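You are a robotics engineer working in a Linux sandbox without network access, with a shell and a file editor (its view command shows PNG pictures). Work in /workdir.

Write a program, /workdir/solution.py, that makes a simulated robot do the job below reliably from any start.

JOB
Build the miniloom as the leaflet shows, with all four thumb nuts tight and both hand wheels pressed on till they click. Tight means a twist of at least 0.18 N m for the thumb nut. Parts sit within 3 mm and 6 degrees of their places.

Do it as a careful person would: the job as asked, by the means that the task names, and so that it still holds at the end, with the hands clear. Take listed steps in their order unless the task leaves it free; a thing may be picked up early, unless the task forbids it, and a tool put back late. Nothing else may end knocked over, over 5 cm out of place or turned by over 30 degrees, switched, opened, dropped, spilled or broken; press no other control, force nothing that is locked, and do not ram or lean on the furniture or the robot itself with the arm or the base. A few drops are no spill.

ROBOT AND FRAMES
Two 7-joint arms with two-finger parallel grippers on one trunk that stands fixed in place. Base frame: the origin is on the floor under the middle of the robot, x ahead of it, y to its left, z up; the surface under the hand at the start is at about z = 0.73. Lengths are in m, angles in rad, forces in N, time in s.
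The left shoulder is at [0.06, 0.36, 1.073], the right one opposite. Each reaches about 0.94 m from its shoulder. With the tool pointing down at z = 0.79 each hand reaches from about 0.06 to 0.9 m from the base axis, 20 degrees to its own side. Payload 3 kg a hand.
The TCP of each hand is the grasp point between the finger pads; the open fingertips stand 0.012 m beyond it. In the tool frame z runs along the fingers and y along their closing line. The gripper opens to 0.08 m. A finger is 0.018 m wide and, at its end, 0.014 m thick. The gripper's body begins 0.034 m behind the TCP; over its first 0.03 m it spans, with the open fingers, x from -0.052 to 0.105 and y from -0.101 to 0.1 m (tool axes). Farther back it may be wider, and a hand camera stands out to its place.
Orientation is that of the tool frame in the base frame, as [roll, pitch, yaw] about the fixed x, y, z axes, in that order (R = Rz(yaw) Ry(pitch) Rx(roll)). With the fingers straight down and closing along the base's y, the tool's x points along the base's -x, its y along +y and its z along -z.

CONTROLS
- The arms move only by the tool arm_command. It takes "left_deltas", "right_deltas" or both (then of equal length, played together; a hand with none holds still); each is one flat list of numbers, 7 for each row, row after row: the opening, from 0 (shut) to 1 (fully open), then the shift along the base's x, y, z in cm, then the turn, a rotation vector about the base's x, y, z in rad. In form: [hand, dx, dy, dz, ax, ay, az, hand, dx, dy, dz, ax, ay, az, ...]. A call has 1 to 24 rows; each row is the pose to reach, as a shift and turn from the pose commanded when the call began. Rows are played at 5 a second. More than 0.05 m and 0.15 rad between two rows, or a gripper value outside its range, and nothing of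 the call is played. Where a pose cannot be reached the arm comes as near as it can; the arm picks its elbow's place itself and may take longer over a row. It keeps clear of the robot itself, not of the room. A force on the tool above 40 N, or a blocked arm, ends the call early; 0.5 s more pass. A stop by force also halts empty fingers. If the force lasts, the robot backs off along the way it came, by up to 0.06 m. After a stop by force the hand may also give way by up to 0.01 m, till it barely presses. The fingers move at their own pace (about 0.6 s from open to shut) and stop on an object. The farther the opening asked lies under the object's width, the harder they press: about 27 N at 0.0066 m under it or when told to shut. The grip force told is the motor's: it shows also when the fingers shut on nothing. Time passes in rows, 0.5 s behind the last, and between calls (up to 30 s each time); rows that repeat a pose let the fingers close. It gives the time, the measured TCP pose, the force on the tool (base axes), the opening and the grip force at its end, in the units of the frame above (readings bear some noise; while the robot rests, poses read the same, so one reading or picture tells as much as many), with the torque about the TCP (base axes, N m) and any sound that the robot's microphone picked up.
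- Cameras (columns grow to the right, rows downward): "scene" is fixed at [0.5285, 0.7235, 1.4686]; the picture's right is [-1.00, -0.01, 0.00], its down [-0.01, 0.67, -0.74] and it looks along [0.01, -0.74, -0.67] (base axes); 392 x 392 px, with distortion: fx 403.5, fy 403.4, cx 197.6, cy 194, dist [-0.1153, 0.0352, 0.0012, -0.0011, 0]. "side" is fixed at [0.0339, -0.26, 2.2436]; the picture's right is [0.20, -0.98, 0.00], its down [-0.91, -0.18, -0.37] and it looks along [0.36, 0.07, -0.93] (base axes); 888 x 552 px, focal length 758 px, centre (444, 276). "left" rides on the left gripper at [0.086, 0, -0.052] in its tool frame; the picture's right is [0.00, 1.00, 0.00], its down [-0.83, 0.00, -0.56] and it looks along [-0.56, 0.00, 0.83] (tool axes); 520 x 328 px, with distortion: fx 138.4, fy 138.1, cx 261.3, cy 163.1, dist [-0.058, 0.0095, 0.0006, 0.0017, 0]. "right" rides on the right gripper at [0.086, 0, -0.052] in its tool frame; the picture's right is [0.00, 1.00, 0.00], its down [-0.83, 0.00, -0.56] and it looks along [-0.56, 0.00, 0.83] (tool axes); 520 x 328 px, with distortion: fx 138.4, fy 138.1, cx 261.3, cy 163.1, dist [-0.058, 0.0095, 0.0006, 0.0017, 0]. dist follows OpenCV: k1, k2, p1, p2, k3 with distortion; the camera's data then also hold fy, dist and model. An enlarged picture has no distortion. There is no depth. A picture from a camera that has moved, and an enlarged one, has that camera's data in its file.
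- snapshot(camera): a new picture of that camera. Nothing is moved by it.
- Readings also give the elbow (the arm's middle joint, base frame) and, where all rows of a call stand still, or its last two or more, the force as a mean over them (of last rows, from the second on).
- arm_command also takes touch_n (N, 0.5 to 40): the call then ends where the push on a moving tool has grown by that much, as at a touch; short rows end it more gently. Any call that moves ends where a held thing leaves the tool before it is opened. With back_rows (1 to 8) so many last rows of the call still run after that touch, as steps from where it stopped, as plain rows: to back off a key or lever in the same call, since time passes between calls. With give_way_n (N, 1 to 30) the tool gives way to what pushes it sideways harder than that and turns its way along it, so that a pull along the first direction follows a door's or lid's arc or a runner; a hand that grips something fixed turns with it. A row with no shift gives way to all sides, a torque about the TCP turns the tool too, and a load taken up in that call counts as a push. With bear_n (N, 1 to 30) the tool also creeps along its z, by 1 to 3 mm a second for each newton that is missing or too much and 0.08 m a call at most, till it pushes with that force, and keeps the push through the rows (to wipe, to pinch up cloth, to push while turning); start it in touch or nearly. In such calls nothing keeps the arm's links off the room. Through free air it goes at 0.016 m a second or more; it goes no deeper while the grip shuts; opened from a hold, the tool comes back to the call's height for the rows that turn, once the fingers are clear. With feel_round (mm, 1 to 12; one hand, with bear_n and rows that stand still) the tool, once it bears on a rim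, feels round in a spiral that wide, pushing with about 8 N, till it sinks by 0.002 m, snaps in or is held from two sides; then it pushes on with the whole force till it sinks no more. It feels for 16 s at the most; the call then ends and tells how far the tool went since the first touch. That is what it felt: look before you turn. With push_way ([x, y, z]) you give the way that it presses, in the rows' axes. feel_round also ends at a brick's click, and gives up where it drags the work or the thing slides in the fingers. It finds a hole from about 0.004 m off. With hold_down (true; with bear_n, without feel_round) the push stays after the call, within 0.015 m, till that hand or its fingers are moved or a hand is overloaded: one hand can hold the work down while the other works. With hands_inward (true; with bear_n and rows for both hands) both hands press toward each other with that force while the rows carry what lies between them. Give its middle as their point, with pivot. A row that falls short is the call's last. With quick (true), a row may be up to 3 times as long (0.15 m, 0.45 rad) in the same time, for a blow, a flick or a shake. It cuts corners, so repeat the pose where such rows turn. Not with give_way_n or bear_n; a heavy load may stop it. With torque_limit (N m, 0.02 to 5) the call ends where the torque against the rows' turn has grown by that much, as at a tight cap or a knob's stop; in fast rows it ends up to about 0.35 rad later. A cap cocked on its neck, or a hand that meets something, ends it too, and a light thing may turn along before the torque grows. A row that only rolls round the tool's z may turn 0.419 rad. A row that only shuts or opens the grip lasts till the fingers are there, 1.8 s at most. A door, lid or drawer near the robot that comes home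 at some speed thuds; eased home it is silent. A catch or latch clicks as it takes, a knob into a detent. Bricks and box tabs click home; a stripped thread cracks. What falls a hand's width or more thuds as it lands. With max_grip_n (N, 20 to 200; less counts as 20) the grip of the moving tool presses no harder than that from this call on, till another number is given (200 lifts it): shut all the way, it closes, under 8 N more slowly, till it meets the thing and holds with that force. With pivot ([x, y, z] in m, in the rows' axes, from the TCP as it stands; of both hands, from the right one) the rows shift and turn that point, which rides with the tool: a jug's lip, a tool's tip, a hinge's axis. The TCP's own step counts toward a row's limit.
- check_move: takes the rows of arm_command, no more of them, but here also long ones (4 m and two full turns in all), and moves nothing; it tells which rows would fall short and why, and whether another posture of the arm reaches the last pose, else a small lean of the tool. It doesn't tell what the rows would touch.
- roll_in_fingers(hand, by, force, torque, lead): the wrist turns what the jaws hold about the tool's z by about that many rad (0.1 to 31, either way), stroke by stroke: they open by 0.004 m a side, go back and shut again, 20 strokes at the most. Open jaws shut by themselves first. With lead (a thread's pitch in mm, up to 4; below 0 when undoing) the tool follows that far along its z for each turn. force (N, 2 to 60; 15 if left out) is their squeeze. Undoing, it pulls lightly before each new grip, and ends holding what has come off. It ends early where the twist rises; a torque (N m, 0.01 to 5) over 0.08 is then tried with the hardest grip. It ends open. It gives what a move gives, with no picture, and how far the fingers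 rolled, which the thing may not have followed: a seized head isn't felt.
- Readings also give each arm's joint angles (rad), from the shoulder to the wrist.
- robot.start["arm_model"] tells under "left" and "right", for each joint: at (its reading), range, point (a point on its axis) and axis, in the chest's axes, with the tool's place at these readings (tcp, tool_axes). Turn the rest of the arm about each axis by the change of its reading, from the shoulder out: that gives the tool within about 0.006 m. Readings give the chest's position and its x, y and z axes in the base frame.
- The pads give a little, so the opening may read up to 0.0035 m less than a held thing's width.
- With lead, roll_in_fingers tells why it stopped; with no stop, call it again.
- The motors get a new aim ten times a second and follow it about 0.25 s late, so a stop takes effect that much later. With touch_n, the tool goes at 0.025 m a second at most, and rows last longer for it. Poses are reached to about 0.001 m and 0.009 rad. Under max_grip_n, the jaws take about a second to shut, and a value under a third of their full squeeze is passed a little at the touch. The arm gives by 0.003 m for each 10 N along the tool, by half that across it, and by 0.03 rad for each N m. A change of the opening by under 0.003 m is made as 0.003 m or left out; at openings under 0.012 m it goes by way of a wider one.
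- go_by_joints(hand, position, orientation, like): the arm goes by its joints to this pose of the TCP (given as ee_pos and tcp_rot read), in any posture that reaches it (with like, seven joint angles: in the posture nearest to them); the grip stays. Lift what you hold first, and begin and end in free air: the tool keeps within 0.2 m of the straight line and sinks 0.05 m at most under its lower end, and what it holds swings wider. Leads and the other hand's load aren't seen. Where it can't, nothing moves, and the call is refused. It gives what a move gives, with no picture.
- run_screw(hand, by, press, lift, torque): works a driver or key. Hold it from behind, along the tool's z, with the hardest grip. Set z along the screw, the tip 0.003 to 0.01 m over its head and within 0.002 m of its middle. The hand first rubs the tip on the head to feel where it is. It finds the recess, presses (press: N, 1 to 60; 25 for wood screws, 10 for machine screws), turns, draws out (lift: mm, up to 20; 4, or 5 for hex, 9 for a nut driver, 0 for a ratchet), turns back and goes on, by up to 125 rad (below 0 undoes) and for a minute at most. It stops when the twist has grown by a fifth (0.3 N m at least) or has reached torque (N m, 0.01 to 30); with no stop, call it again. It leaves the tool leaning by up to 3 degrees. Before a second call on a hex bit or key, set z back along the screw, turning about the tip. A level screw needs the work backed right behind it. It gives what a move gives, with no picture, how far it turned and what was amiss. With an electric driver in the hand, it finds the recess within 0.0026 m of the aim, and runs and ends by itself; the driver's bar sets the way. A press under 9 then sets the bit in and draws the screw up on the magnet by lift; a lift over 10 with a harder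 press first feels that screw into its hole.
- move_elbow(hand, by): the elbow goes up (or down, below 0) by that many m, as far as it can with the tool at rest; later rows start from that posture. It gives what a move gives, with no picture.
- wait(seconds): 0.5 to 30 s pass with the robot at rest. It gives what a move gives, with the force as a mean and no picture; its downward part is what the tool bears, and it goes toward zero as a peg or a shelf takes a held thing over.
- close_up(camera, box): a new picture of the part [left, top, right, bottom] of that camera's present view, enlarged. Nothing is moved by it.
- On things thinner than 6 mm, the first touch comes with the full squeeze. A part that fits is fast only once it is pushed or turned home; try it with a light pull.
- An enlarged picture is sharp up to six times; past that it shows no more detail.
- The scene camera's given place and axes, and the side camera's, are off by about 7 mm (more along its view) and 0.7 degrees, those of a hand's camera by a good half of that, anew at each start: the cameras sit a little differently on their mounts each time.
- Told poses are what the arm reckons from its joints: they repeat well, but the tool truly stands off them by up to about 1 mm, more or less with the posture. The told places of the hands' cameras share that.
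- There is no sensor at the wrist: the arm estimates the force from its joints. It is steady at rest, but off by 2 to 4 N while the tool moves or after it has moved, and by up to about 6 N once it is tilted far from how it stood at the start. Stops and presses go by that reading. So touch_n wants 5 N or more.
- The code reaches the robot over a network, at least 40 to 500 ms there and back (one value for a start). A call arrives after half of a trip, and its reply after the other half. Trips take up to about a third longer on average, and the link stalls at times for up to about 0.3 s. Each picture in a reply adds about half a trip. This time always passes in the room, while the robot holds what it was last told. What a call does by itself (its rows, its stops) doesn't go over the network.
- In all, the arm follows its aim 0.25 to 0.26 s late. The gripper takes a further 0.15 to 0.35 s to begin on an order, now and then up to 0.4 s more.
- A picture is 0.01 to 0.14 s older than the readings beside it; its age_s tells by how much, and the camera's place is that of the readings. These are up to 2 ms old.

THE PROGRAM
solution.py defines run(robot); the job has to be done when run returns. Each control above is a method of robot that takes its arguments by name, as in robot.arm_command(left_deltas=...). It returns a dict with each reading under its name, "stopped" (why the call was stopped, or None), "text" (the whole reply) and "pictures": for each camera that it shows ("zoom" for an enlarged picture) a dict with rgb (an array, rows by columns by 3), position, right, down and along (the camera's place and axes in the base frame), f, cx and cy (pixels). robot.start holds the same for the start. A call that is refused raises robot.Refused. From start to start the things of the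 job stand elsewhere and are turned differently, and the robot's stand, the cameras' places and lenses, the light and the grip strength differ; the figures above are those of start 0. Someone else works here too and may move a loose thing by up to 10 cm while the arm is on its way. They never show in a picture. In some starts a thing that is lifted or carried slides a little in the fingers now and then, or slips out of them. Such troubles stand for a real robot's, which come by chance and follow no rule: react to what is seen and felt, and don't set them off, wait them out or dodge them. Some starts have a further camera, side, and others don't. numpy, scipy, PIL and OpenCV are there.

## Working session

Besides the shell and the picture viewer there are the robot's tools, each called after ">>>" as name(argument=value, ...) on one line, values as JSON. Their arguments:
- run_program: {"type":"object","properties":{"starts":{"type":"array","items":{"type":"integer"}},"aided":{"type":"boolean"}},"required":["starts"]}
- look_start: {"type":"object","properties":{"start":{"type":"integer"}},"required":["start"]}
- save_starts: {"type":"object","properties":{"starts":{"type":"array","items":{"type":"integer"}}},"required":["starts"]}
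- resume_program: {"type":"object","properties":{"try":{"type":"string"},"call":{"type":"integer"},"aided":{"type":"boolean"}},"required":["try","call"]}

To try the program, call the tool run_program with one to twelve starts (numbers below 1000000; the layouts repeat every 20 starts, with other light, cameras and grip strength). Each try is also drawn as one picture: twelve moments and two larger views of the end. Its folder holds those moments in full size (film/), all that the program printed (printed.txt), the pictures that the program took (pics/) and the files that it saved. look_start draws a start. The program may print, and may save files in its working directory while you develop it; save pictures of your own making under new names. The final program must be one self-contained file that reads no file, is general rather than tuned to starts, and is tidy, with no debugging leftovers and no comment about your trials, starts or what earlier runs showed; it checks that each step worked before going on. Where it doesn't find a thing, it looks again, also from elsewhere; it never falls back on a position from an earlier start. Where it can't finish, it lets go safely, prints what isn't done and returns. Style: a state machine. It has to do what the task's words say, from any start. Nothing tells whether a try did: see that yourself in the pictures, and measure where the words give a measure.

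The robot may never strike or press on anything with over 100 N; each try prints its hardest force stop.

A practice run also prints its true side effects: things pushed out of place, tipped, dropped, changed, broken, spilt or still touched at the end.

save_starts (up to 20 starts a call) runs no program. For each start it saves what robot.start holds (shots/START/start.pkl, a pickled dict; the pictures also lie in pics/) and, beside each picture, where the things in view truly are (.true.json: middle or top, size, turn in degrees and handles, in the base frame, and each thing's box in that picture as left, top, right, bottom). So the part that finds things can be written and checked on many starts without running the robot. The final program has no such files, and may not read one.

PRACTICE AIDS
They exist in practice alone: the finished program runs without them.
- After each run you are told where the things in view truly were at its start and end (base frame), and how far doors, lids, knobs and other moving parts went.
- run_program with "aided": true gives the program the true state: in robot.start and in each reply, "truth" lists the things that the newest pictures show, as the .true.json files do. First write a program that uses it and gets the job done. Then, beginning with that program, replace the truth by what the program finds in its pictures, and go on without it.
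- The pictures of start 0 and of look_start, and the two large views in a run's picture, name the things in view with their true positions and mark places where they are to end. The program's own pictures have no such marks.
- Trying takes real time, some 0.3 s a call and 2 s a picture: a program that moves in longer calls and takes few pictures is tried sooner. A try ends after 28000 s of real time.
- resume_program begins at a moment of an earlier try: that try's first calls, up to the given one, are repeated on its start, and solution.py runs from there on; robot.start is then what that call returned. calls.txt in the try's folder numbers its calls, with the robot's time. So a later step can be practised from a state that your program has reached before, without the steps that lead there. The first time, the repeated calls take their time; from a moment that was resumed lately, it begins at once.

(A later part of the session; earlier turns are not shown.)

```bash
cd /workdir && cat src/c_vision.py src/d_arm.py
```

```text
# ---------------------------------------------------------------- pictures

CONTRAST = np.array([[0.33, 0.34, 0.33], [1.2, -1.2, 0], [0.3, 0.3, -0.6]], np.float32)


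def tints(rgb):
    """Two logarithmic colour ratios and the brightness, each against the green table top."""
    logs = np.log(cv2.GaussianBlur(rgb, (0, 0), 0.8) + 6)
    tint = np.dstack([logs[..., 0] - logs[..., 1], logs[..., 1] - logs[..., 2], logs[..., :2].max(-1)])
    green = (tint[..., 0] < -0.08) & (tint[..., 1] > 0.12)
    table = np.median(tint[green], 0) if green.mean() > 0.02 else np.array([-0.25, 0.3, 4.9])
    return (tint - table).astype(np.float32)


class View:
    """A picture with its camera. `mount` corrects the told place of the camera."""

    def __init__(self, picture, mount=None, blockers=()):
        self.rgb = np.asarray(picture['rgb'], np.float32)
        self.contrast = cv2.GaussianBlur(self.rgb @ CONTRAST.T, (0, 0), 0.7)
        self.tint = tints(self.rgb)
        axes = np.array([picture[name] for name in ('right', 'down', 'along')], float).T
        self.told = pose(picture['position'], Rotation.from_matrix(axes).as_matrix())
        self.focal = np.array([picture['f'], picture.get('fy', picture['f'])], float)
        self.centre = np.array([picture['cx'], picture['cy']], float) - 0.5
        self.dist = np.asarray(picture.get('dist', np.zeros(5)), float)
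        self.blockers = list(blockers)
        self.remount(np.eye(4) if mount is None else mount)

    def remount(self, mount):
        self.camera = self.told @ mount
        self.eye = self.camera[:3, 3]

    def project(self, points):
        """Pixels of the points, and whether they lie in the picture."""
        local = carry(inverse(self.camera), points)
        flat = local[..., :2] / np.maximum(local[..., 2:], 1e-3)
        square = np.minimum((flat ** 2).sum(-1, keepdims=True), 6)
        pixels = flat * (1 + self.dist[0] * square + self.dist[1] * square ** 2) * self.focal + self.centre
        size = np.array(self.rgb.shape[1::-1])
        return pixels, (local[..., 2] > 0.02) & ((pixels > 2) & (pixels < size - 3)).all(-1)

    def unhidden(self, points, bodies):
        free = np.ones(len(points), bool)
        for shape, frame in list(bodies) + self.blockers:
            into = inverse(frame)
            free[free] = ~shape.hides(carry(into, self.eye), carry(into, points[free]), 0.5 * MM)
        return free


def sample(image, pixels):
    pixels = np.asarray(pixels, np.float32)
    return cv2.remap(image, pixels[..., 0], pixels[..., 1], cv2.INTER_LINEAR, borderMode=cv2.BORDER_REPLICATE)


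class Edges:
    """The edge points of one body that one view shows, to be matched with the picture."""

    def __init__(self, view, shape, frame, others):
        self.view, self.shape = view, shape
        index, outline = shape.edges_seen_from(carry(inverse(frame), view.eye))
        points = carry(frame, shape.points[index])
        keep = view.project(points)[1]
        keep[keep] = view.unhidden(points[keep], others)
        self.index, self.outline = index[keep], outline[keep]

    def match(self, frame, reach):
        """For each point: its place, the way across its edge, how far off (m) the picture's
        edge lies that way, the size of a pixel there, and the edge's strength."""
        view = self.view
        points = carry(frame, self.shape.points[self.index])
        tangents = self.shape.tangents[self.index] @ frame[:3, :3].T
        across = unit(np.cross(tangents, points - view.eye))
        pixels = view.project(points)[0]
        along = unit(view.project(points + 1e-4 * tangents)[0] - pixels)
        normal = along[:, ::-1] * (1, -1)
        scale = ((view.project(points + 1e-4 * across)[0] - pixels) * normal).sum(1) / 1e-4
        normal, scale = normal * np.sign(scale)[:, None], np.maximum(np.abs(scale), 1)
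        span = np.clip(reach * scale, 2, 40)
        steps = np.arange(-np.ceil(span.max()) - 2, np.ceil(span.max()) + 3)
        line = pixels[:, None] + steps[None, :, None] * normal[:, None]
        profile = sum(sample(view.contrast, line + side * along[:, None]) for side in (-1.0, 0.0, 1.0)) / 3
        slope = length(profile[:, 2:] - profile[:, :-2])
        slope /= profile[:, :, 0].mean(1, keepdims=True) + 40
        before, middle, after, steps = slope[:, :-2], slope[:, 1:-1], slope[:, 2:], steps[2:-2]
        peaks = (middle >= before) & (middle > after) & (np.abs(steps) <= span[:, None])
        best = np.argmax(peaks * np.sqrt(middle) * np.exp(-(steps / span[:, None]) ** 2), 1)
        pick = np.arange(len(best)), best
        bend = np.minimum(before[pick] + after[pick] - 2 * middle[pick], -1e-9)
        offset = steps[best] + np.clip(0.5 * (before[pick] - after[pick]) / bend, -0.5, 0.5)
        return points, across, offset / scale, 1 / scale, middle[pick] * peaks[pick]

    def equations(self, frame, reach):
        """Points, ways across, misses and their weights."""
        points, across, miss, pixel, strength = self.match(frame, reach)
        trust = np.clip(strength / 0.1 - 0.2, 0, 1) * np.where(self.outline, 1, 0.3)
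        return points, across, miss, trust / (pixel ** 2 + (0.5 * MM) ** 2)


def robust_step(rows, miss, weight, scale, stiffness, strayed):
    """A least-squares step that sheds outliers; a prior pulls back what has strayed."""
    step = np.zeros(rows.shape[1])
    for width in (2 * scale, scale, scale, scale):
        share = weight / (1 + ((miss - rows @ step) / width) ** 2) ** 2
        weighted = rows * share[:, None]
        step = np.linalg.solve(weighted.T @ rows + np.diag(stiffness), weighted.T @ miss - stiffness * strayed)
    return step


class Fit:
    """The outcome of fitting shapes to pictures. `quality` is the share of their outline
    that the pictures confirm, `weakest` that share for the worst confirmed direction."""

    def __init__(self, frame, matches):
        self.frame, self.quality, self.weakest, self.count = frame, 0.0, 0.0, 0
        if not matches:
            return
        _, across, miss, pixel, strength = (np.concatenate(column) for column in zip(*matches))
        self.count = len(miss)
        if self.count < 10:
            return
        good = np.clip(strength / 0.06 - 0.5, 0, 1) * np.exp(-(miss / (0.6 * MM + 0.6 * pixel)) ** 4)
        self.quality = good.mean()
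        bearing = (across @ frame[:3, :3]) ** 2
        self.weakest = ((good @ bearing + 0.3) / (bearing.sum(0) + 0.6)).min()


def fit(members, frame, views, others, freedom, reaches, axes=np.eye(3), expected=None):
    """Fits rigidly joined (shape, place) members to the views, starting at `frame`.
    `freedom` is the spread allowed (3 x mm, 3 x degrees, along `axes`) about `expected`;
    `reaches` are the search widths (mm), round by round."""
    expected = frame if expected is None else expected
    stiffness = 1 / np.r_[np.array(freedom[:3]) * MM, np.radians(freedom[3:])] ** 2
    both = np.kron(np.eye(2), axes)

    def gather():
        placed = [(shape, frame @ place) for shape, place in members]
        found = [(Edges(view, *placed[i], placed[:i] + placed[i + 1:] + list(others)), members[i][1])
                 for view in views for i in range(len(members))]
        return [(edges, place) for edges, place in found if len(edges.index)]

    seen, seen_at = gather(), frame
    for reach in reaches:
        if not seen:
            break
        points, across, miss, weight = (np.concatenate(column) for column in zip(
            *[edges.equations(frame @ place, reach * MM) for edges, place in seen]))
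        rows = np.hstack([across, np.cross(points - frame[:3, 3], across)]) @ both
        step = robust_step(rows, miss, 0.3 * weight, max(0.4 * reach, 0.5) * MM, stiffness,
                           step_between(expected, frame) @ both)
        frame = nudged(frame, both @ step)
        if length(step_between(seen_at, frame) * (1, 1, 1, 0.05, 0.05, 0.05)) > 3 * MM:
            seen, seen_at = gather(), frame
    return Fit(frame, [[column[edges.outline] for column in edges.match(frame @ place, 2 * MM)]
                       for edges, place in seen])


def fit_mount(views, plate):
    """Finds how a hand's camera truly sits, and the plate, from views with the wrist turned."""
    mount, expected = np.eye(4), plate
    stiffness = 1 / np.array([0.02, 0.02, 1e-5, 1e-5, 1e-5, 0.1] + [0.004] * 3 + [0.007] * 3) ** 2
    for reach in (12, 10, 8, 6, 4, 3, 2, 2, 1.5):
        rows, misses, weights = [], [], []
        for view in views:
            points, across, miss, weight = Edges(view, SHAPES['base'], plate, ()).equations(plate, reach * MM)
            told = view.told[:3, :3]
            rows.append(np.hstack([across, np.cross(points - plate[:3, 3], across),
                                   -across @ told, -np.cross(points - view.eye, across) @ told]))
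            misses.append(miss)
            weights.append(weight)
        step = robust_step(np.vstack(rows), np.concatenate(misses), 0.1 * np.concatenate(weights),
                           0.5 * reach * MM, stiffness,
                           np.r_[step_between(expected, plate), step_between(np.eye(4), mount)])
        plate, mount = nudged(plate, step[:6]), nudged(mount, step[6:])
        for view in views:
            view.remount(mount)
    return mount, plate


def likeness(tint, kind):
    red, green, red_spread, green_spread = COLOURS[kind]
    return np.exp(-0.5 * (((tint[..., 0] - red) / red_spread) ** 2 + ((tint[..., 1] - green) / green_spread) ** 2))


def cover(view, bodies, grow=0):
    """The pixels that the bodies take up in the view."""
    mask = np.zeros(view.rgb.shape[:2], np.uint8)
    for shape, frame in bodies:
        for solid in shape.solids:
            corners = carry(frame, solid.corners)
            corners = corners[carry(inverse(view.camera), corners)[:, 2] > 0.01]
            if len(corners) > 2:
                cv2.fillConvexPoly(mask, cv2.convexHull(np.int32(np.round(view.project(corners)[0]))), 1)
    change = cv2.dilate if grow > 0 else cv2.erode
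    return change(mask, np.ones((2 * abs(grow) + 1,) * 2, np.uint8)) > 0


def colour_match(kind, frame, views, others):
    """How well the pixels that a part would take up have its colour, from 0 to 1."""
    scores = []
    for view in views:
        own = cover(view, [(SHAPES[kind], frame)], -1)
        if own.any():
            shown = own & ~cover(view, list(others) + view.blockers)
            scores.append(likeness(view.tint[shown if shown.sum() > 0.2 * own.sum() else own], kind))
    return float(np.concatenate(scores).mean()) if scores else 0.0


class Search:
    """Looks for parts of a given kind in a set of views, round a place on the table."""

    CELL = 2 * MM

    def __init__(self, views, low, high):
        self.views = views
        self.xs, self.ys = (np.arange(a, b, self.CELL) for a, b in zip(low, high))

    def occupancy(self, kind, height, known):
        """For each cell at that height: the share of views that show the kind's colour there."""
        points = np.dstack([*np.meshgrid(self.xs, self.ys, indexing='ij'), np.full((len(self.xs), len(self.ys)), height)])
        total, count = 0.05, 0.25
        for view in self.views:
            pixels, inside = view.project(points)
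            free = ~cover(view, list(known) + view.blockers, 1)
            layers = sample(np.dstack([likeness(view.tint, kind) * free, free]).astype(np.float32), pixels)
            total, count = total + layers[..., 0] * inside, count + layers[..., 1] * inside
        return (total / count).astype(np.float32)

    def candidates(self, kind, lie, floor, known, count):
        """The likeliest poses, with scores, of a part that rests on the floor the way `lie` turns it."""
        shape = SHAPES[kind]
        corners = shape.corners @ lie.T
        bottom, top = corners[:, 2].min(), corners[:, 2].max()
        radius = length(corners[:, :2]).max()
        half = int(radius / self.CELL) + 6
        flat = np.dstack(np.meshgrid(*[np.arange(-half, half + 1) * self.CELL] * 2, indexing='ij'))

        def section(level):
            return shape.distance(np.dstack([flat, np.full(flat.shape[:2], level)]) @ lie) < 0

        levels = bottom + (top - bottom) * np.linspace(0.9, 0.1, 9)
        areas = np.array([section(level).sum() for level in levels])
        level = levels[np.argmax(areas > 0.8 * areas.max())]
        inside = section(level)
        gap = ndimage.distance_transform_edt(~inside)
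        ring = (gap > 1) & (gap <= 4)
        template = (inside / inside.sum() - ring / ring.sum()).astype(np.float32)
        occupied = self.occupancy(kind, floor + level - bottom, known)
        yaws = np.linspace(0, 180, int(np.clip(radius / (2.2 * MM), 8, 60)), endpoint=False)
        scores = np.array([cv2.filter2D(occupied, -1, cv2.warpAffine(
            template, cv2.getRotationMatrix2D((half, half), yaw, 1), template.shape)) for yaw in yaws])
        best, found = scores.max(0), []
        for _ in range(count):
            i, j = np.unravel_index(np.argmax(best), best.shape)
            if best[i, j] < 0.15:
                break
            rotation = turn(Z * np.radians(yaws[np.argmax(scores[:, i, j])])) @ lie
            found.append((float(best[i, j]), pose((self.xs[i], self.ys[j], floor - bottom), rotation)))
            cells = np.dstack([*np.meshgrid(self.xs, self.ys, indexing='ij'), np.full(best.shape, floor + level - bottom)])
            best[shape.distance(carry(inverse(found[-1][1]), cells)) < 8 * MM] = 0
        return found


# ---------------------------------------------------------------- the arms

SHOULDERS = {'left': np.array([0.06, 0.36, 1.073]), 'right': np.array([0.06, -0.36, 1.073])}
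SIDES = {'left': 1, 'right': -1}
PARKED = {'left': pose((0.32, 0.70, 1.12), DOWN), 'right': pose((0.42, -0.56, 1.14), DOWN)}
WRIST_MIDDLE, WRIST_SWING = -0.785, 2.7
FLANGE = 0.207


def reach_margin(hand, tool):
    """How far (m) a tool pose lies inside the arm's reach; the wrist's roll counts 0.1 m a radian."""
    out = (tool[:3, 3] - FLANGE * tool[:3, 2] - SHOULDERS[hand]) @ tool[:3, :3]
    span = np.hypot(out[2], np.hypot(out[0], out[1]) - 0.088)
    roll = wrap(SIDES[hand] * np.arctan2(-out[1], -out[0]) - WRIST_MIDDLE)
    return min(0.71 - span, span - 0.2, 0.1 * (WRIST_SWING - abs(roll)))


def lean_and_yaw(hand, tool):
    """Splits a tool pose into a lean and a yaw, the yaw counted the way the wrist can go."""
    along = tool[:3, 2]
    lean = unit(np.cross(-Z, along)) * np.arccos(np.clip(-along[2], -1, 1))
    level = turn(-lean) @ tool[:3, :3] @ DOWN
    out = tool[:3, 3] - FLANGE * along - SHOULDERS[hand]
    middle = np.arctan2(out[1], out[0]) + SIDES[hand] * WRIST_MIDDLE
    return lean, middle + wrap(np.arctan2(level[1, 0], level[0, 0]) - middle)


def between(hand, first, second, stride, swing=0.13):
    """Poses from the first (left out) to the second in even steps."""
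    (lean0, yaw0), (lean1, yaw1) = lean_and_yaw(hand, first), lean_and_yaw(hand, second)
    if abs(wrap(yaw1 - yaw0)) < 0.1 and length(second[:2, 3] - first[:2, 3]) < 0.05:
        yaw1 = yaw0 + wrap(yaw1 - yaw0)
    shift = second[:3, 3] - first[:3, 3]
    count = int(np.ceil(max(length(shift) / stride, np.hypot(length(lean1 - lean0), yaw1 - yaw0) / swing, 1e-3)))
    return [pose(first[:3, 3] + share * shift,
                 turn(lean0 + share * (lean1 - lean0)) @ turn(Z * (yaw0 + share * (yaw1 - yaw0))) @ DOWN)
            for share in np.arange(1, count + 1) / count]


def through(hand, corners, stride, swing=0.13, dwell=0):
    """Even steps through the corners (the first left out), repeating each corner `dwell` times."""
    return [step for first, second in zip(corners, corners[1:])
            for step in between(hand, first, second, stride, swing) + [second] * dwell]


class Arm:
    """One arm with its gripper and camera. Moves count from the measured pose, which evens out sag."""

    def __init__(self, robot, hand):
        self.robot, self.hand = robot, hand
        self.opening, self.mount = FULL_OPENING, np.eye(4)
        self.read(robot.start)
        self.lens = View(robot.start['pictures'][hand])
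        self.lens_tool = self.pose

    def read(self, reply):
        """Takes in a reply and returns why its call was stopped, or None."""
        self.text = reply.get('text', '')
        self.pose = pose(reply[self.hand + '_ee_pos'],
                         Rotation.from_euler('xyz', reply[self.hand + '_tcp_rot']).as_matrix())
        self.width = reply[self.hand + '_grip_width']
        self.force = np.array(reply[self.hand + '_force'])
        return reply.get('stopped')

    def rows(self, origin, poses):
        rows, last = [], np.zeros(3)
        for step in (step_between(origin, target) for target in poses):
            last = min((step[3:] + whole * 2 * np.pi * unit(step[3:]) for whole in (0, -1, 1)),
                       key=lambda rotation: length(rotation - last))
            rows += [self.opening / FULL_OPENING, *(100 * step[:3]), *last]
        return {self.hand + '_deltas': [float(value) for value in rows]}

    def play(self, poses, **options):
        """Runs through the poses and returns why it stopped short, or None."""
        origin = self.pose
        for first in range(0, len(poses), 22):
            batch = poses[first:first + 22]
            stopped = self.read(self.robot.arm_command(**self.rows(origin, batch), **options))
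            origin = batch[-1]
            if stopped:
                return stopped
            if length(step_between(origin, self.pose) * (1, 1, 1, 0.2, 0.2, 0.2)) > 0.025:
                return 'the arm fell short'
        return None

    def move(self, *corners, stride=0.04, **options):
        return self.play(through(self.hand, [self.pose, *corners], stride, dwell=1), **options)

    def can_follow(self, corners):
        steps = through(self.hand, [self.pose, *corners], 1.0, 1.2)
        try:
            return 'fall short' not in self.robot.check_move(**self.rows(self.pose, steps[:24]))['text']
        except self.robot.Refused:
            return False

    def grip(self, opening):
        self.opening = min(opening, FULL_OPENING)
        self.play([self.pose] * 4)

    def look(self, points=None, window=None):
        """A view enlarged to the window or to the points; with neither, the whole picture."""
        if points is not None:
            pixels = self.lens.project(carry(self.lens_tool @ inverse(self.pose), points))[0]
            size = np.array(self.lens.rgb.shape[1::-1])
            low = np.clip(pixels.min(0) - 12, 0, size - 70)
            window = np.r_[low, np.clip(pixels.max(0) + 12, low + 70, size)]
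        if window is None:
            reply = self.robot.snapshot(camera=self.hand)
        else:
            reply = self.robot.close_up(camera=self.hand, box=[int(value) for value in window])
        picture = reply['pictures'][self.hand if window is None else 'zoom']
        return View(picture, self.mount, [(fingers(round(self.width / MM)), self.pose), (PALM_BODY, self.pose)])
```

```bash
cd /workdir && cat src/e_bench.py src/f_plan.py src/g_find.py
```

```text
# ---------------------------------------------------------------- what stands where

class Body:
    """A thing of a known kind at a known pose. It unpacks as (shape, frame)."""

    def __init__(self, kind, frame, seat=None):
        self.kind, self.shape, self.frame, self.seat = kind, SHAPES[kind], frame, seat

    def __iter__(self):
        return iter((self.shape, self.frame))

    @property
    def centre(self):
        return self.frame[:3, 3]

    @property
    def corners(self):
        return carry(self.frame, self.shape.corners)

    @property
    def skin(self):
        return carry(self.frame, self.shape.skin)


class Bench:
    """All that is known of the table: the plate, what stays put, and the loose and the fitted parts."""

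    def __init__(self, plate):
        self.plate = Body('base', plate)
        self.origin = pose(plate[:3, 3])
        self.fixed = [Body(kind, self.origin @ place) for kind, place in RESTS + SURROUNDINGS]
        self.loose, self.fitted = [], []
        self.low, self.high = plate[:2, 3] + TABLE_LOW, plate[:2, 3] + TABLE_HIGH

    def bodies(self, *without):
        return [body for body in [self.plate] + self.fixed + self.fitted + self.loose if body not in without]

    def move_plate(self, frame):
        self.plate.frame = frame
        for part in self.fitted:
            part.frame = frame @ part.seat

    def free_seats(self, kind):
        taken = [part.seat[:3, 3] for part in self.fitted if part.kind == kind]
        return [seat for seat in SEATS[kind] if all(length(seat[:3, 3] - place) > 0.03 for place in taken)]

    def next_kind(self):
        return next((kind for kind in SEATS if self.free_seats(kind)), None)

    def unfound(self, kind):
        return len(self.free_seats(kind)) - sum(part.kind == kind for part in self.loose)

    def when_due(self, kind):
        """The bodies that can't be moved aside when it is this kind's turn."""
        earlier = itertools.takewhile(lambda other: other != kind, SEATS)
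        return [self.plate] + self.fixed + self.fitted + [
            Body(other, self.plate.frame @ seat) for other in earlier for seat in self.free_seats(other)]

    def over_plate(self, point):
        return (np.abs(carry(inverse(self.plate.frame), point)[:2]) < (0.13, 0.11)).all()


class Relief:
    """A height map of some bodies, for finding free ground and the height to travel at."""

    CELL = 5 * MM
    CORNER, SIZE = np.array([-0.1, -1.2]), (300, 480)

    def __init__(self, bodies):
        points = np.vstack([body.skin for body in bodies])
        heights = np.full(self.SIZE, TABLE_Z)
        np.maximum.at(heights, self.cells(points), points[:, 2])
        self.heights, self.padded = ndimage.grey_closing(heights, 4), ndimage.maximum_filter(heights, 9)

    def cells(self, points):
        cells = np.clip(np.round((points[..., :2] - self.CORNER) / self.CELL), 0, np.subtract(self.SIZE, 1))
        return cells[..., 0].astype(int), cells[..., 1].astype(int)

    def room(self, floor):
        """For each cell: how far the ground round it is level at that height."""
        return ndimage.distance_transform_edt(np.abs(self.heights - floor) < 2.5 * MM) * self.CELL

    def route(self, hand, start, goal, load=()):
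        """The corners of a way up, across and down that clears everything, or None.
        `load` holds the points of what the hand carries, in the tool's frame."""
        points = np.vstack([PALM.skin, fingers(30).skin, fingers(80).skin, *load])
        routes = []
        for pulls in itertools.product((0, 0.5, 1), repeat=2):
            turns = [shifted(end, X * pull * (np.clip(end[0, 3], 0.45, 0.5) - end[0, 3]))
                     for end, pull in zip((start, goal), pulls)]
            flat = [start] + [corner for corner, pull in zip(turns, pulls) if pull] + [goal]
            steps = [start] + through(hand, flat, 0.025)
            height = max(start[2, 3], goal[2, 3], *(self.height_for(step, points) for step in steps))
            if all(reach_margin(hand, shifted(step, Z * (height - step[2, 3]))) > -0.005 for step in steps[2:]):
                corners = [shifted(corner, Z * (height - corner[2, 3])) for corner in flat]
                routes.append((height + 0.01 * sum(pulls), corners + [goal]))
                if height < TABLE_Z + 0.25:
                    break
        return min(routes, key=lambda route: route[0])[1] if routes else None

    def height_for(self, tool, points):
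        points = carry(tool, points)
        return tool[2, 3] + (self.padded[self.cells(points)] - points[:, 2]).max() + 0.025


# ---------------------------------------------------------------- choosing the next move

# For the long parts (mm): width, level of the fingertips, places along the part for the fingers, and
# where along the tool's x the part's middle is best held, so that the camera looks down on its end.
LONG_GRIPS = {
    'frame': (16, 44, (20, 34, 48, 82), 20),
    'stretcher': (12, -17, (0, 20, 40, 55, 70, 85), -20),
    'beam': (26, -10, (10, 25, 40, 50, 60, 70), -10),
    'keeper': (16, -3.3, (15, 30, 45, 60, 75, 90, 105, 118), -30),
    'rail': (24, -4, (12, 28, 44, 60, 74, 86, 98), -12),
    'heddle': (8, -16, (5, 25, 45, 65), -25),
}
FINGER_ROOM, PALM_ROOM, AMPLE_ROOM = 1 * MM, 4 * MM, 6 * MM
EASY, FEASIBLE = 5.0, 99.0


class Grasp:
    """A way to hold a part: `tool` is the tool's pose in the part's frame."""

    def __init__(self, rotation, tips, width, cost):
        tilt = abs(rotation[2, 0])
        self.tool = pose((np.array(tips) + 9 * tilt * Z) * MM, rotation) @ at(0, 0, -12)
        self.width, self.cost = width, cost


def tool_turned(yaw, pitch):
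    return turn(Z * np.radians(yaw)) @ turn(Y * np.radians(pitch)) @ DOWN


@functools.lru_cache(maxsize=None)
def grasps(kind):
    """The ways to hold a kind of part, the best first."""
    found = []
    if kind in LONG_GRIPS:
        width, level, places, best = LONG_GRIPS[kind]
        for place, side, yaw, pitch in itertools.product(places, BOTH, (0, 180), (0, 12, -12, 25, -25, 40, -40)):
            middle = side * place * (1 if yaw == 0 else -1)
            cost = abs(middle - best) / 50 + max(place - 55, 0) / 30 + abs(pitch) / 20
            found.append(Grasp(tool_turned(yaw, pitch), (side * place, 0, level), width, cost))
    elif kind == 'nut':
        for yaw, pitch in itertools.product(range(0, 360, 15), (0, 15, -15, 30, -30)):
            found.append(Grasp(tool_turned(yaw, pitch), (0, 0, -3.5), 26, abs(pitch) / 20))
    elif kind == 'block':
        for yaw, level, pitch in itertools.product(range(0, 360, 90), (26, 38), (0, 15, -15, 30, -30)):
            cost = abs(pitch) / 20 + (yaw % 180) / 180 + (level - 26) / 15
            found.append(Grasp(tool_turned(yaw, pitch), (0, 0, level), 36 if yaw % 180 else 16, cost))
    else:
        for roll, lean, yaw in itertools.product(range(-30, 31, 10), (30, 37, 44, 52, 60), (180, 0)):
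            rotation = turn(X * np.radians(roll)) @ turn(Y * np.radians(lean)) @ tool_turned(yaw, 0)
            found.append(Grasp(rotation, (0, 0, 0), 42, abs(roll) / 30 + (lean - 30) / 30 + (yaw == 0) * 2))
            found[-1].tool[:3, 3] = np.array([9, 0, 3.5]) * MM
    fitting = [grasp for grasp in found if PALM.distance(carry(inverse(grasp.tool), SHAPES[kind].skin)).min() > 3 * MM]
    return sorted(fitting, key=lambda grasp: grasp.cost)


def likenesses(kind):
    """The turns of a part that leave it as good as before."""
    if kind == 'wheel':
        return [pose(rotation=turn(X * np.radians(roll))) for roll in range(-30, 31, 10)]
    return [at(0, 0, 0, yaw) for yaw in range(0, 360, {'beam': 360, 'nut': 45}.get(kind, 180))]


def way_out(kind, frame):
    """The direction in which a part leaves its seat or rest."""
    return frame[:3, 0] if kind == 'wheel' else Z


class Site:
    """A place where a part lies or may go, among other bodies. It rates the grasps there."""

    def __init__(self, kind, frame, bodies, part=None, seat=None):
        self.kind, self.frame, self.bodies, self.part, self.seat = kind, frame, bodies, part, seat
        self.known = {}

    def crowd(self):
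        skins = [body.skin for body in self.bodies]
        points, owners = np.vstack(skins), np.repeat(np.arange(len(skins)), [len(skin) for skin in skins])
        near = length(points - self.frame[:3, 3]) < 0.25 + 0.6 * (points[:, 2] - TABLE_Z)
        near &= points[:, 2] > self.frame[2, 3] - 0.04
        return points[near], owners[near]

    def gaps(self, grasp):
        """For each body: how much room to spare it leaves the hand on its way in."""
        if grasp not in self.known:
            points, owners = self.crowd
            tool, gaps = self.frame @ grasp.tool, np.full(len(self.bodies), AMPLE_ROOM)
            out = 0.02 * way_out(self.kind, self.frame)
            for shift in (0 * out, out, out + 0.025 * Z):
                x, y, z = local = tool[:3, :3].T @ (points - tool[:3, 3] - shift).T
                close = (np.abs(y) < 0.113) & (x > -0.073) & (x < 0.12) & (z < 0.02)
                for shape, room, chosen in ((PALM, PALM_ROOM, close & (z < -0.023)),
                                            (fingers(grasp.width + 5), FINGER_ROOM, close & (np.abs(x) < 0.017))):
                    if chosen.any():
                        np.minimum.at(gaps, owners[chosen], shape.distance(local[:, chosen].T) - room)
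                if gaps.min() < 0:
                    break
            self.known[grasp] = gaps
        return self.known[grasp]

    def strain(self, hand, grasp):
        """What the grasp costs here apart from the neighbours; infinite where it can't be made."""
        tool = self.frame @ grasp.tool
        margin = reach_margin(hand, tool)
        tilted = self.seat is not None and (abs(tool[2, 1]) > 0.05 or self.kind == 'nut' and abs(tool[2, 0]) > 0.05)
        bracing = self.seat is not None and self.kind == 'wheel' and hand == 'left'
        if margin < 0 or tilted or bracing or carry(tool, PALM.corners)[:, 2].min() < TABLE_Z + 2 * PALM_ROOM:
            return np.inf
        return max(1 - margin / 0.03, 0) + 0.5 * length(tool[:3, 3] - SHOULDERS[hand])

    def cost(self, hand, grasp):
        strain = self.strain(hand, grasp)
        gap = self.gaps(grasp).min() if strain < np.inf else -1
        return strain + 1 - gap / AMPLE_ROOM if gap >= 0 else np.inf

    def usable(self, limit):
        return any(grasp.cost + self.cost(hand, grasp) < limit
                   for grasp in grasps(self.kind) if grasp.cost < limit for hand in SIDES)

    def opening(self, grasp):
        return (grasp.width + 5) * MM + max(self.gaps(grasp).min(), 0)


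class Transfer:
    """One pick and place."""

    def __init__(self, hand, grasp, source, target, cost):
        self.hand, self.grasp, self.source, self.target, self.cost = hand, grasp, source, target, cost
        self.part, self.kind = source.part, source.kind


class Planner:
    """Chooses the next transfer: a part to its seat, or something that must be moved first."""

    def __init__(self, bench):
        self.bench, self.barred = bench, []

    def bar(self, hand, tool):
        """Notes a tool pose that has not worked out."""
        self.barred.append((hand, tool))

    def is_barred(self, hand, tool):
        return any(hand == other and length(step_between(bad, tool) / ([0.008] * 3 + [0.1] * 3)) < 1
                   for other, bad in self.barred)

    def source(self, part, bodies=None):
        return Site(part.kind, part.frame, self.bench.bodies(part) if bodies is None else bodies, part)

    def seats(self, kind, seats=None):
        bench = self.bench
        bodies = bench.when_due(kind) + [part for part in bench.loose if part.kind != kind == bench.next_kind()]
        return [Site(kind, bench.plate.frame @ seat @ twist, bodies, seat=seat @ twist)
                for seat in seats or bench.free_seats(kind) for twist in likenesses(kind)]

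    def best(self, sources, targets, limit):
        """The cheapest transfer under the limit from any of the sources to any of the targets."""
        chosen = None
        for grasp, hand in itertools.product(grasps(sources[0].kind), SIDES):
            cost, ends = grasp.cost, []
            for sites in (sources, targets):
                rated = [(site.cost(hand, grasp), site) for site in sites
                         if cost < limit and not self.is_barred(hand, site.frame @ grasp.tool)]
                extra, site = min(rated, key=lambda pair: pair[0], default=(np.inf, None))
                cost, ends = cost + extra, ends + [site]
            if cost < limit:
                chosen, limit = Transfer(hand, grasp, *ends, cost), cost
        return chosen

    def spots(self, part):
        """Free places for a part, the likeliest first; each is a list of poses that differ only in their turn."""
        bench = self.bench
        if part.kind == 'heddle':
            rest = next(body for body in bench.fixed if body.kind == 'heddle rest')
            along = part.frame[:3, 0] * np.sign(part.frame[0, 0]) * (1, 1, 0)
            slides = [rest.centre[0] + offset - part.centre[0] for offset in (0.035, -0.035, 0.08, -0.08)]
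            return [[shifted(part.frame, along * slide)] for slide in slides if abs(slide) > 0.02]
        if part.kind in ('frame', 'wheel'):
            return []
        relief, rated = Relief(bench.bodies(part)), []
        grid = np.dstack(np.meshgrid(*map(np.arange, bench.low, bench.high - (0.2, 0), (0.01, 0.01)))).reshape(-1, 2)
        for floor, yaw in itertools.product((TABLE_Z, bench.plate.centre[2]), (0, 90)):
            points = grid[:, None] + carry(at(0, 0, 0, yaw), part.shape.skin[::5])[:, :2]
            room = np.minimum(relief.room(floor)[relief.cells(points)].min(1), 0.06)
            edge = np.minimum(points - bench.low, bench.high - points).min((1, 2))
            cost = length(grid - part.centre[:2]) + length(grid - bench.plate.centre[:2]) \
                - 10 * room - 5 * np.minimum(edge, 0.05) + 20 * (floor - TABLE_Z)
            rated += [(cost[i], np.r_[grid[i], floor - part.shape.corners[:, 2].min()], yaw)
                      for i in np.flatnonzero((room > 0.014) & (edge > 0.015))]
        chosen = []
        for _, place, yaw in sorted(rated, key=lambda spot: spot[0]):
            if all(length(place - other) > 0.045 or yaw != turned for other, turned in chosen):
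                chosen.append((place, yaw))
        return [[pose(place, turn(Z * np.radians(yaw + half))) for half in (0, 180)] for place, yaw in chosen]

    def set_aside(self, part, limit, suits=lambda body: True):
        """A transfer to a free place that suits, from which the part can later go to its seat.
        Failing that, one to a place from which the other hand can take it there."""
        source, kind = self.source(part), part.kind
        if not source.usable(limit):
            return None
        present, seats = self.bench.bodies(part), self.seats(kind)
        later = self.bench.when_due(kind) + [other for other in self.bench.loose if other is not part
                                             and list(SEATS).index(other.kind) >= list(SEATS).index(kind)]
        good, relays = [], []
        for frames in self.spots(part):
            sites = [Site(kind, frame, present) for frame in frames]
            final = [site for site in sites if not self.bench.over_plate(site.frame[:3, 3])
                     and suits(Body(kind, site.frame)) and self.best([Site(kind, site.frame, later)], seats, EASY - 1)]
            transfer = self.best([source], final, limit)
            if transfer:
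                return transfer
            good, relays = good + final, relays + [sites]
        for sites in relays if good else ():
            transfer = self.best([source], sites, limit)
            if transfer and self.best([transfer.target], good[:12], EASY - 1):
                return transfer
        return None

    def make_room(self, sources, targets, limit, depth=1):
        """A transfer that takes a neighbour out of the way of a grasp at one of the sources."""
        groups = {}
        for source, grasp, hand in itertools.product(sources, grasps(sources[0].kind), SIDES):
            cost = grasp.cost + source.strain(hand, grasp)
            if cost < limit - 1 and not self.is_barred(hand, source.frame @ grasp.tool):
                blockers = tuple(body for body, gap in zip(source.bodies, source.gaps(grasp)) if gap < 0)
                if blockers and all(body in self.bench.loose for body in blockers) and (
                        not targets or any(cost + target.cost(hand, grasp) < limit - 1 for target in targets)):
                    groups.setdefault((source, blockers), []).append(grasp)
        ordered = sorted(groups, key=lambda key: len(key[1]))[:5]
        for source, blockers in ordered:
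            def suits(body):
                site = Site(source.kind, source.frame, [body])
                return any(site.gaps(grasp)[0] >= AMPLE_ROOM / 2 for grasp in groups[source, blockers])

            for blocker in blockers:
                transfer = self.set_aside(blocker, limit, suits)
                if transfer:
                    return transfer
        for blocker in dict.fromkeys(body for _, blockers in ordered for body in blockers) if depth else ():
            transfer = self.make_room([self.source(blocker)], (), limit, depth - 1)
            if transfer:
                return transfer
        return None

    def shut_in(self):
        """The loose parts that lie on the plate, or that the growing loom would put out of the hands' reach."""
        bench = self.bench
        return [part for part in bench.loose if part.kind not in ('frame', 'wheel', 'heddle', bench.next_kind())
                and (bench.over_plate(part.centre) or not self.source(part, bench.when_due(part.kind)).usable(EASY - 1))]

    def opening_move(self, sources, shut_in):
        """The frame and seat that leave the most of those parts in reach for the moment."""
        choices = []
        for source, seat in itertools.product(sources, self.bench.free_seats('frame')):
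            transfer = self.best([source], self.seats('frame', [seat]), FEASIBLE)
            if transfer:
                after = [Body('frame', transfer.target.frame)]
                freed = sum(self.source(part, self.bench.bodies(part, source.part) + after).usable(EASY)
                            for part in shut_in)
                choices.append((transfer.cost - 10 * freed, transfer))
        return min(choices, key=lambda choice: choice[0], default=(0, None))[1]

    def proposals(self, kind):
        shut_in = self.shut_in()
        sources, seats = [self.source(part) for part in self.bench.loose if part.kind == kind], self.seats(kind)
        for part in shut_in:
            yield self.set_aside(part, FEASIBLE if self.bench.fitted else EASY)
        if kind == 'frame' and shut_in:
            yield self.opening_move(sources, shut_in)
        for limit in (EASY, FEASIBLE):
            yield self.best(sources, seats, limit)
            for source in sources:
                yield self.set_aside(source.part, limit)
            yield self.make_room(sources, seats, limit)
            yield self.make_room(sources, (), limit)

    def next_transfer(self, kind):
        return next(filter(None, self.proposals(kind)), None)


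# ---------------------------------------------------------------- finding things

ALONE = np.eye(4)


def redness(view, points):
    """The red tint at the points (the table has none), and whether the view takes them in."""
    pixels, inside = view.project(points)
    return sample(view.tint[..., 0], pixels.reshape(len(points), -1, 2)).reshape(inside.shape), inside


def find_leaflet(views, origin):
    """The leaflet behind the plate, by the outline of its foot against the table."""
    def band(inset):
        foot = [(inset, y, 0) for y in np.linspace(-190, 190, 12)]
        return np.array(foot + [(0.42 * z, s * (210 - inset), z) for s in BOTH for z in range(15, 90, 15)]) * MM

    places = np.mgrid[0.16:0.27:0.005, -0.2:0.2:0.007, 0:1].reshape(3, -1).T + origin[:3, 3] - PLATE * MM * Z
    rated = []
    for yaw in range(-9, 10):
        score = 0
        for view, sign in itertools.product(views, BOTH):
            red, inside = redness(view, places[:, None] + carry(at(0, 0, 0, yaw), band(6 * sign)))
            score = score + sign * (np.sign(red - 0.13) * inside).sum(1)
        rated.append((score.max(), pose(places[score.argmax()]) @ at(0, 0, 0, yaw)))
    return Body('leaflet', max(rated, key=lambda pair: pair[0])[1])


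def tip_first(frame, views, others):
    """A beam's pose, turned about if its long tip shows at the other end."""
    evidence = []
    for side in BOTH:
        points, reds = carry(frame, np.outer([103, 105, 107], X * side * MM)), []
        for view in views:
            red, inside = redness(view, points)
            beyond = view.eye + (points - view.eye) * ((view.eye[2] - TABLE_Z) / (view.eye[2] - points[:, 2:]))
            if (inside & view.unhidden(beyond, others)).all():
                reds.append(red.mean())
        evidence.append(np.median(reds) if reds else 0.1)
    return frame if evidence[0] >= evidence[1] else frame @ at(0, 0, 0, 180)


def locate(kind, frame, views, others, spread):
    """Fits a resting part near `frame`, within `spread` mm; returns how sure that is (0 to 1), and its pose."""
    radius = length(SHAPES[kind].corners).max()
    freedom = (spread, spread, 0.5, 0.01, 0.01, np.degrees(1.5 * spread * MM / radius))
    found = fit([(SHAPES[kind], ALONE)], frame, views, others, freedom, np.geomspace(0.8 * spread, 1.5, 5))
    colour = colour_match(kind, found.frame, views, others)
    return min(found.quality, found.weakest + 0.12, colour + 0.2), found.frame


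def overlaps(body, others):
    points = body.skin[::3]
    return any(length(other.centre - body.centre) < 0.45
               and other.shape.distance(carry(inverse(other.frame), points)).min() < -3.5 * MM for other in others)


def find_parts(bench, views, low, high):
    """Adds to the bench the missing parts that the views show within the bounds."""
    search = Search(views, np.maximum(low, bench.low - 0.02), np.minimum(high, bench.high + 0.06))
    for bar, kind in itertools.product((0.62, 0.48), sorted(SEATS, key=lambda kind: -len(SHAPES[kind].skin))):
        if bench.unfound(kind) <= 0:
            continue
        known, rated = bench.bodies(), []
        for _, frame in search.candidates(kind, np.eye(3), TABLE_Z, known, bench.unfound(kind) + 5):
            nearest = sorted(views, key=lambda view: length(view.eye - frame[:3, 3]) - view.project(frame[:3, 3])[1])[:4]
            for yaw in (0, 45, 90, 135) if kind == 'block' else (0,):
                start = frame @ at(0, 0, 0, yaw)
                sure, found = locate(kind, start, nearest, known, 8)
                if kind == 'beam':
                    sure, found = locate(kind, tip_first(found, nearest, known), nearest, known, 4)
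                rated.append((sure, Body(kind, found)))
        for sure, part in sorted(rated, key=lambda pair: -pair[0]):
            if sure > bar and bench.unfound(kind) > 0 and not overlaps(part, bench.bodies()):
                bench.loose.append(part)


def fit_loom(bench, views, spread):
    """Fits the plate together with the parts that sit firmly on it."""
    firm = [part for part in bench.fitted if part.kind in ('frame', 'keeper', 'block')]
    members = [(bench.plate.shape, ALONE)] + [(part.shape, part.seat) for part in firm]
    others = [body for body in bench.bodies(bench.plate, *firm) if length(body.centre - bench.plate.centre) < 0.22]
    return fit(members, bench.plate.frame, views, others, (spread, spread, 1, 0.2, 0.2, spread / 3),
               np.geomspace(spread, 1, 6), expected=levelled(bench.plate.frame))


def levelled(plate):
    return pose((*plate[:2, 3], TABLE_Z + PLATE * MM), turn(Z * np.arctan2(plate[1, 0], plate[0, 0])))


def fit_held(part, held, tool, views, others):
    """Fits a part in the fingers; `held` is its pose in the tool's frame as last known.
    If that no longer matches, the ways it can slide between the pads are tried."""
    def attempt(slide_x, slide_z, pitch, freedom, reaches):
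        start = tool @ pose(np.array([slide_x, 0, slide_z]) * MM, turn(Y * np.radians(pitch)))
        return fit([(part.shape, held)], start, views, others, freedom, reaches, tool[:3, :3])

    def merit(found):
        return found.quality + found.weakest

    best = attempt(0, 0, 0, (1.5, 0.7, 1, 0.3, 1, 0.4), (2.5, 2, 1.5, 1, 1))
    if merit(best) < (1.2 if part.kind in LONG_GRIPS else 0.0):
        tries = [attempt(*slide, (4, 0.7, 3, 0.3, 4, 0.4), (4, 3, 2, 1.5, 1))
                 for slide in itertools.product((0, -6, 6), (0, 5), (0, -5, 5, -11, 11))]
        slid = max(tries, key=merit)
        best = slid if merit(slid) > merit(best) + 0.1 else best
    best.frame = inverse(tool) @ best.frame @ held
    return best
```

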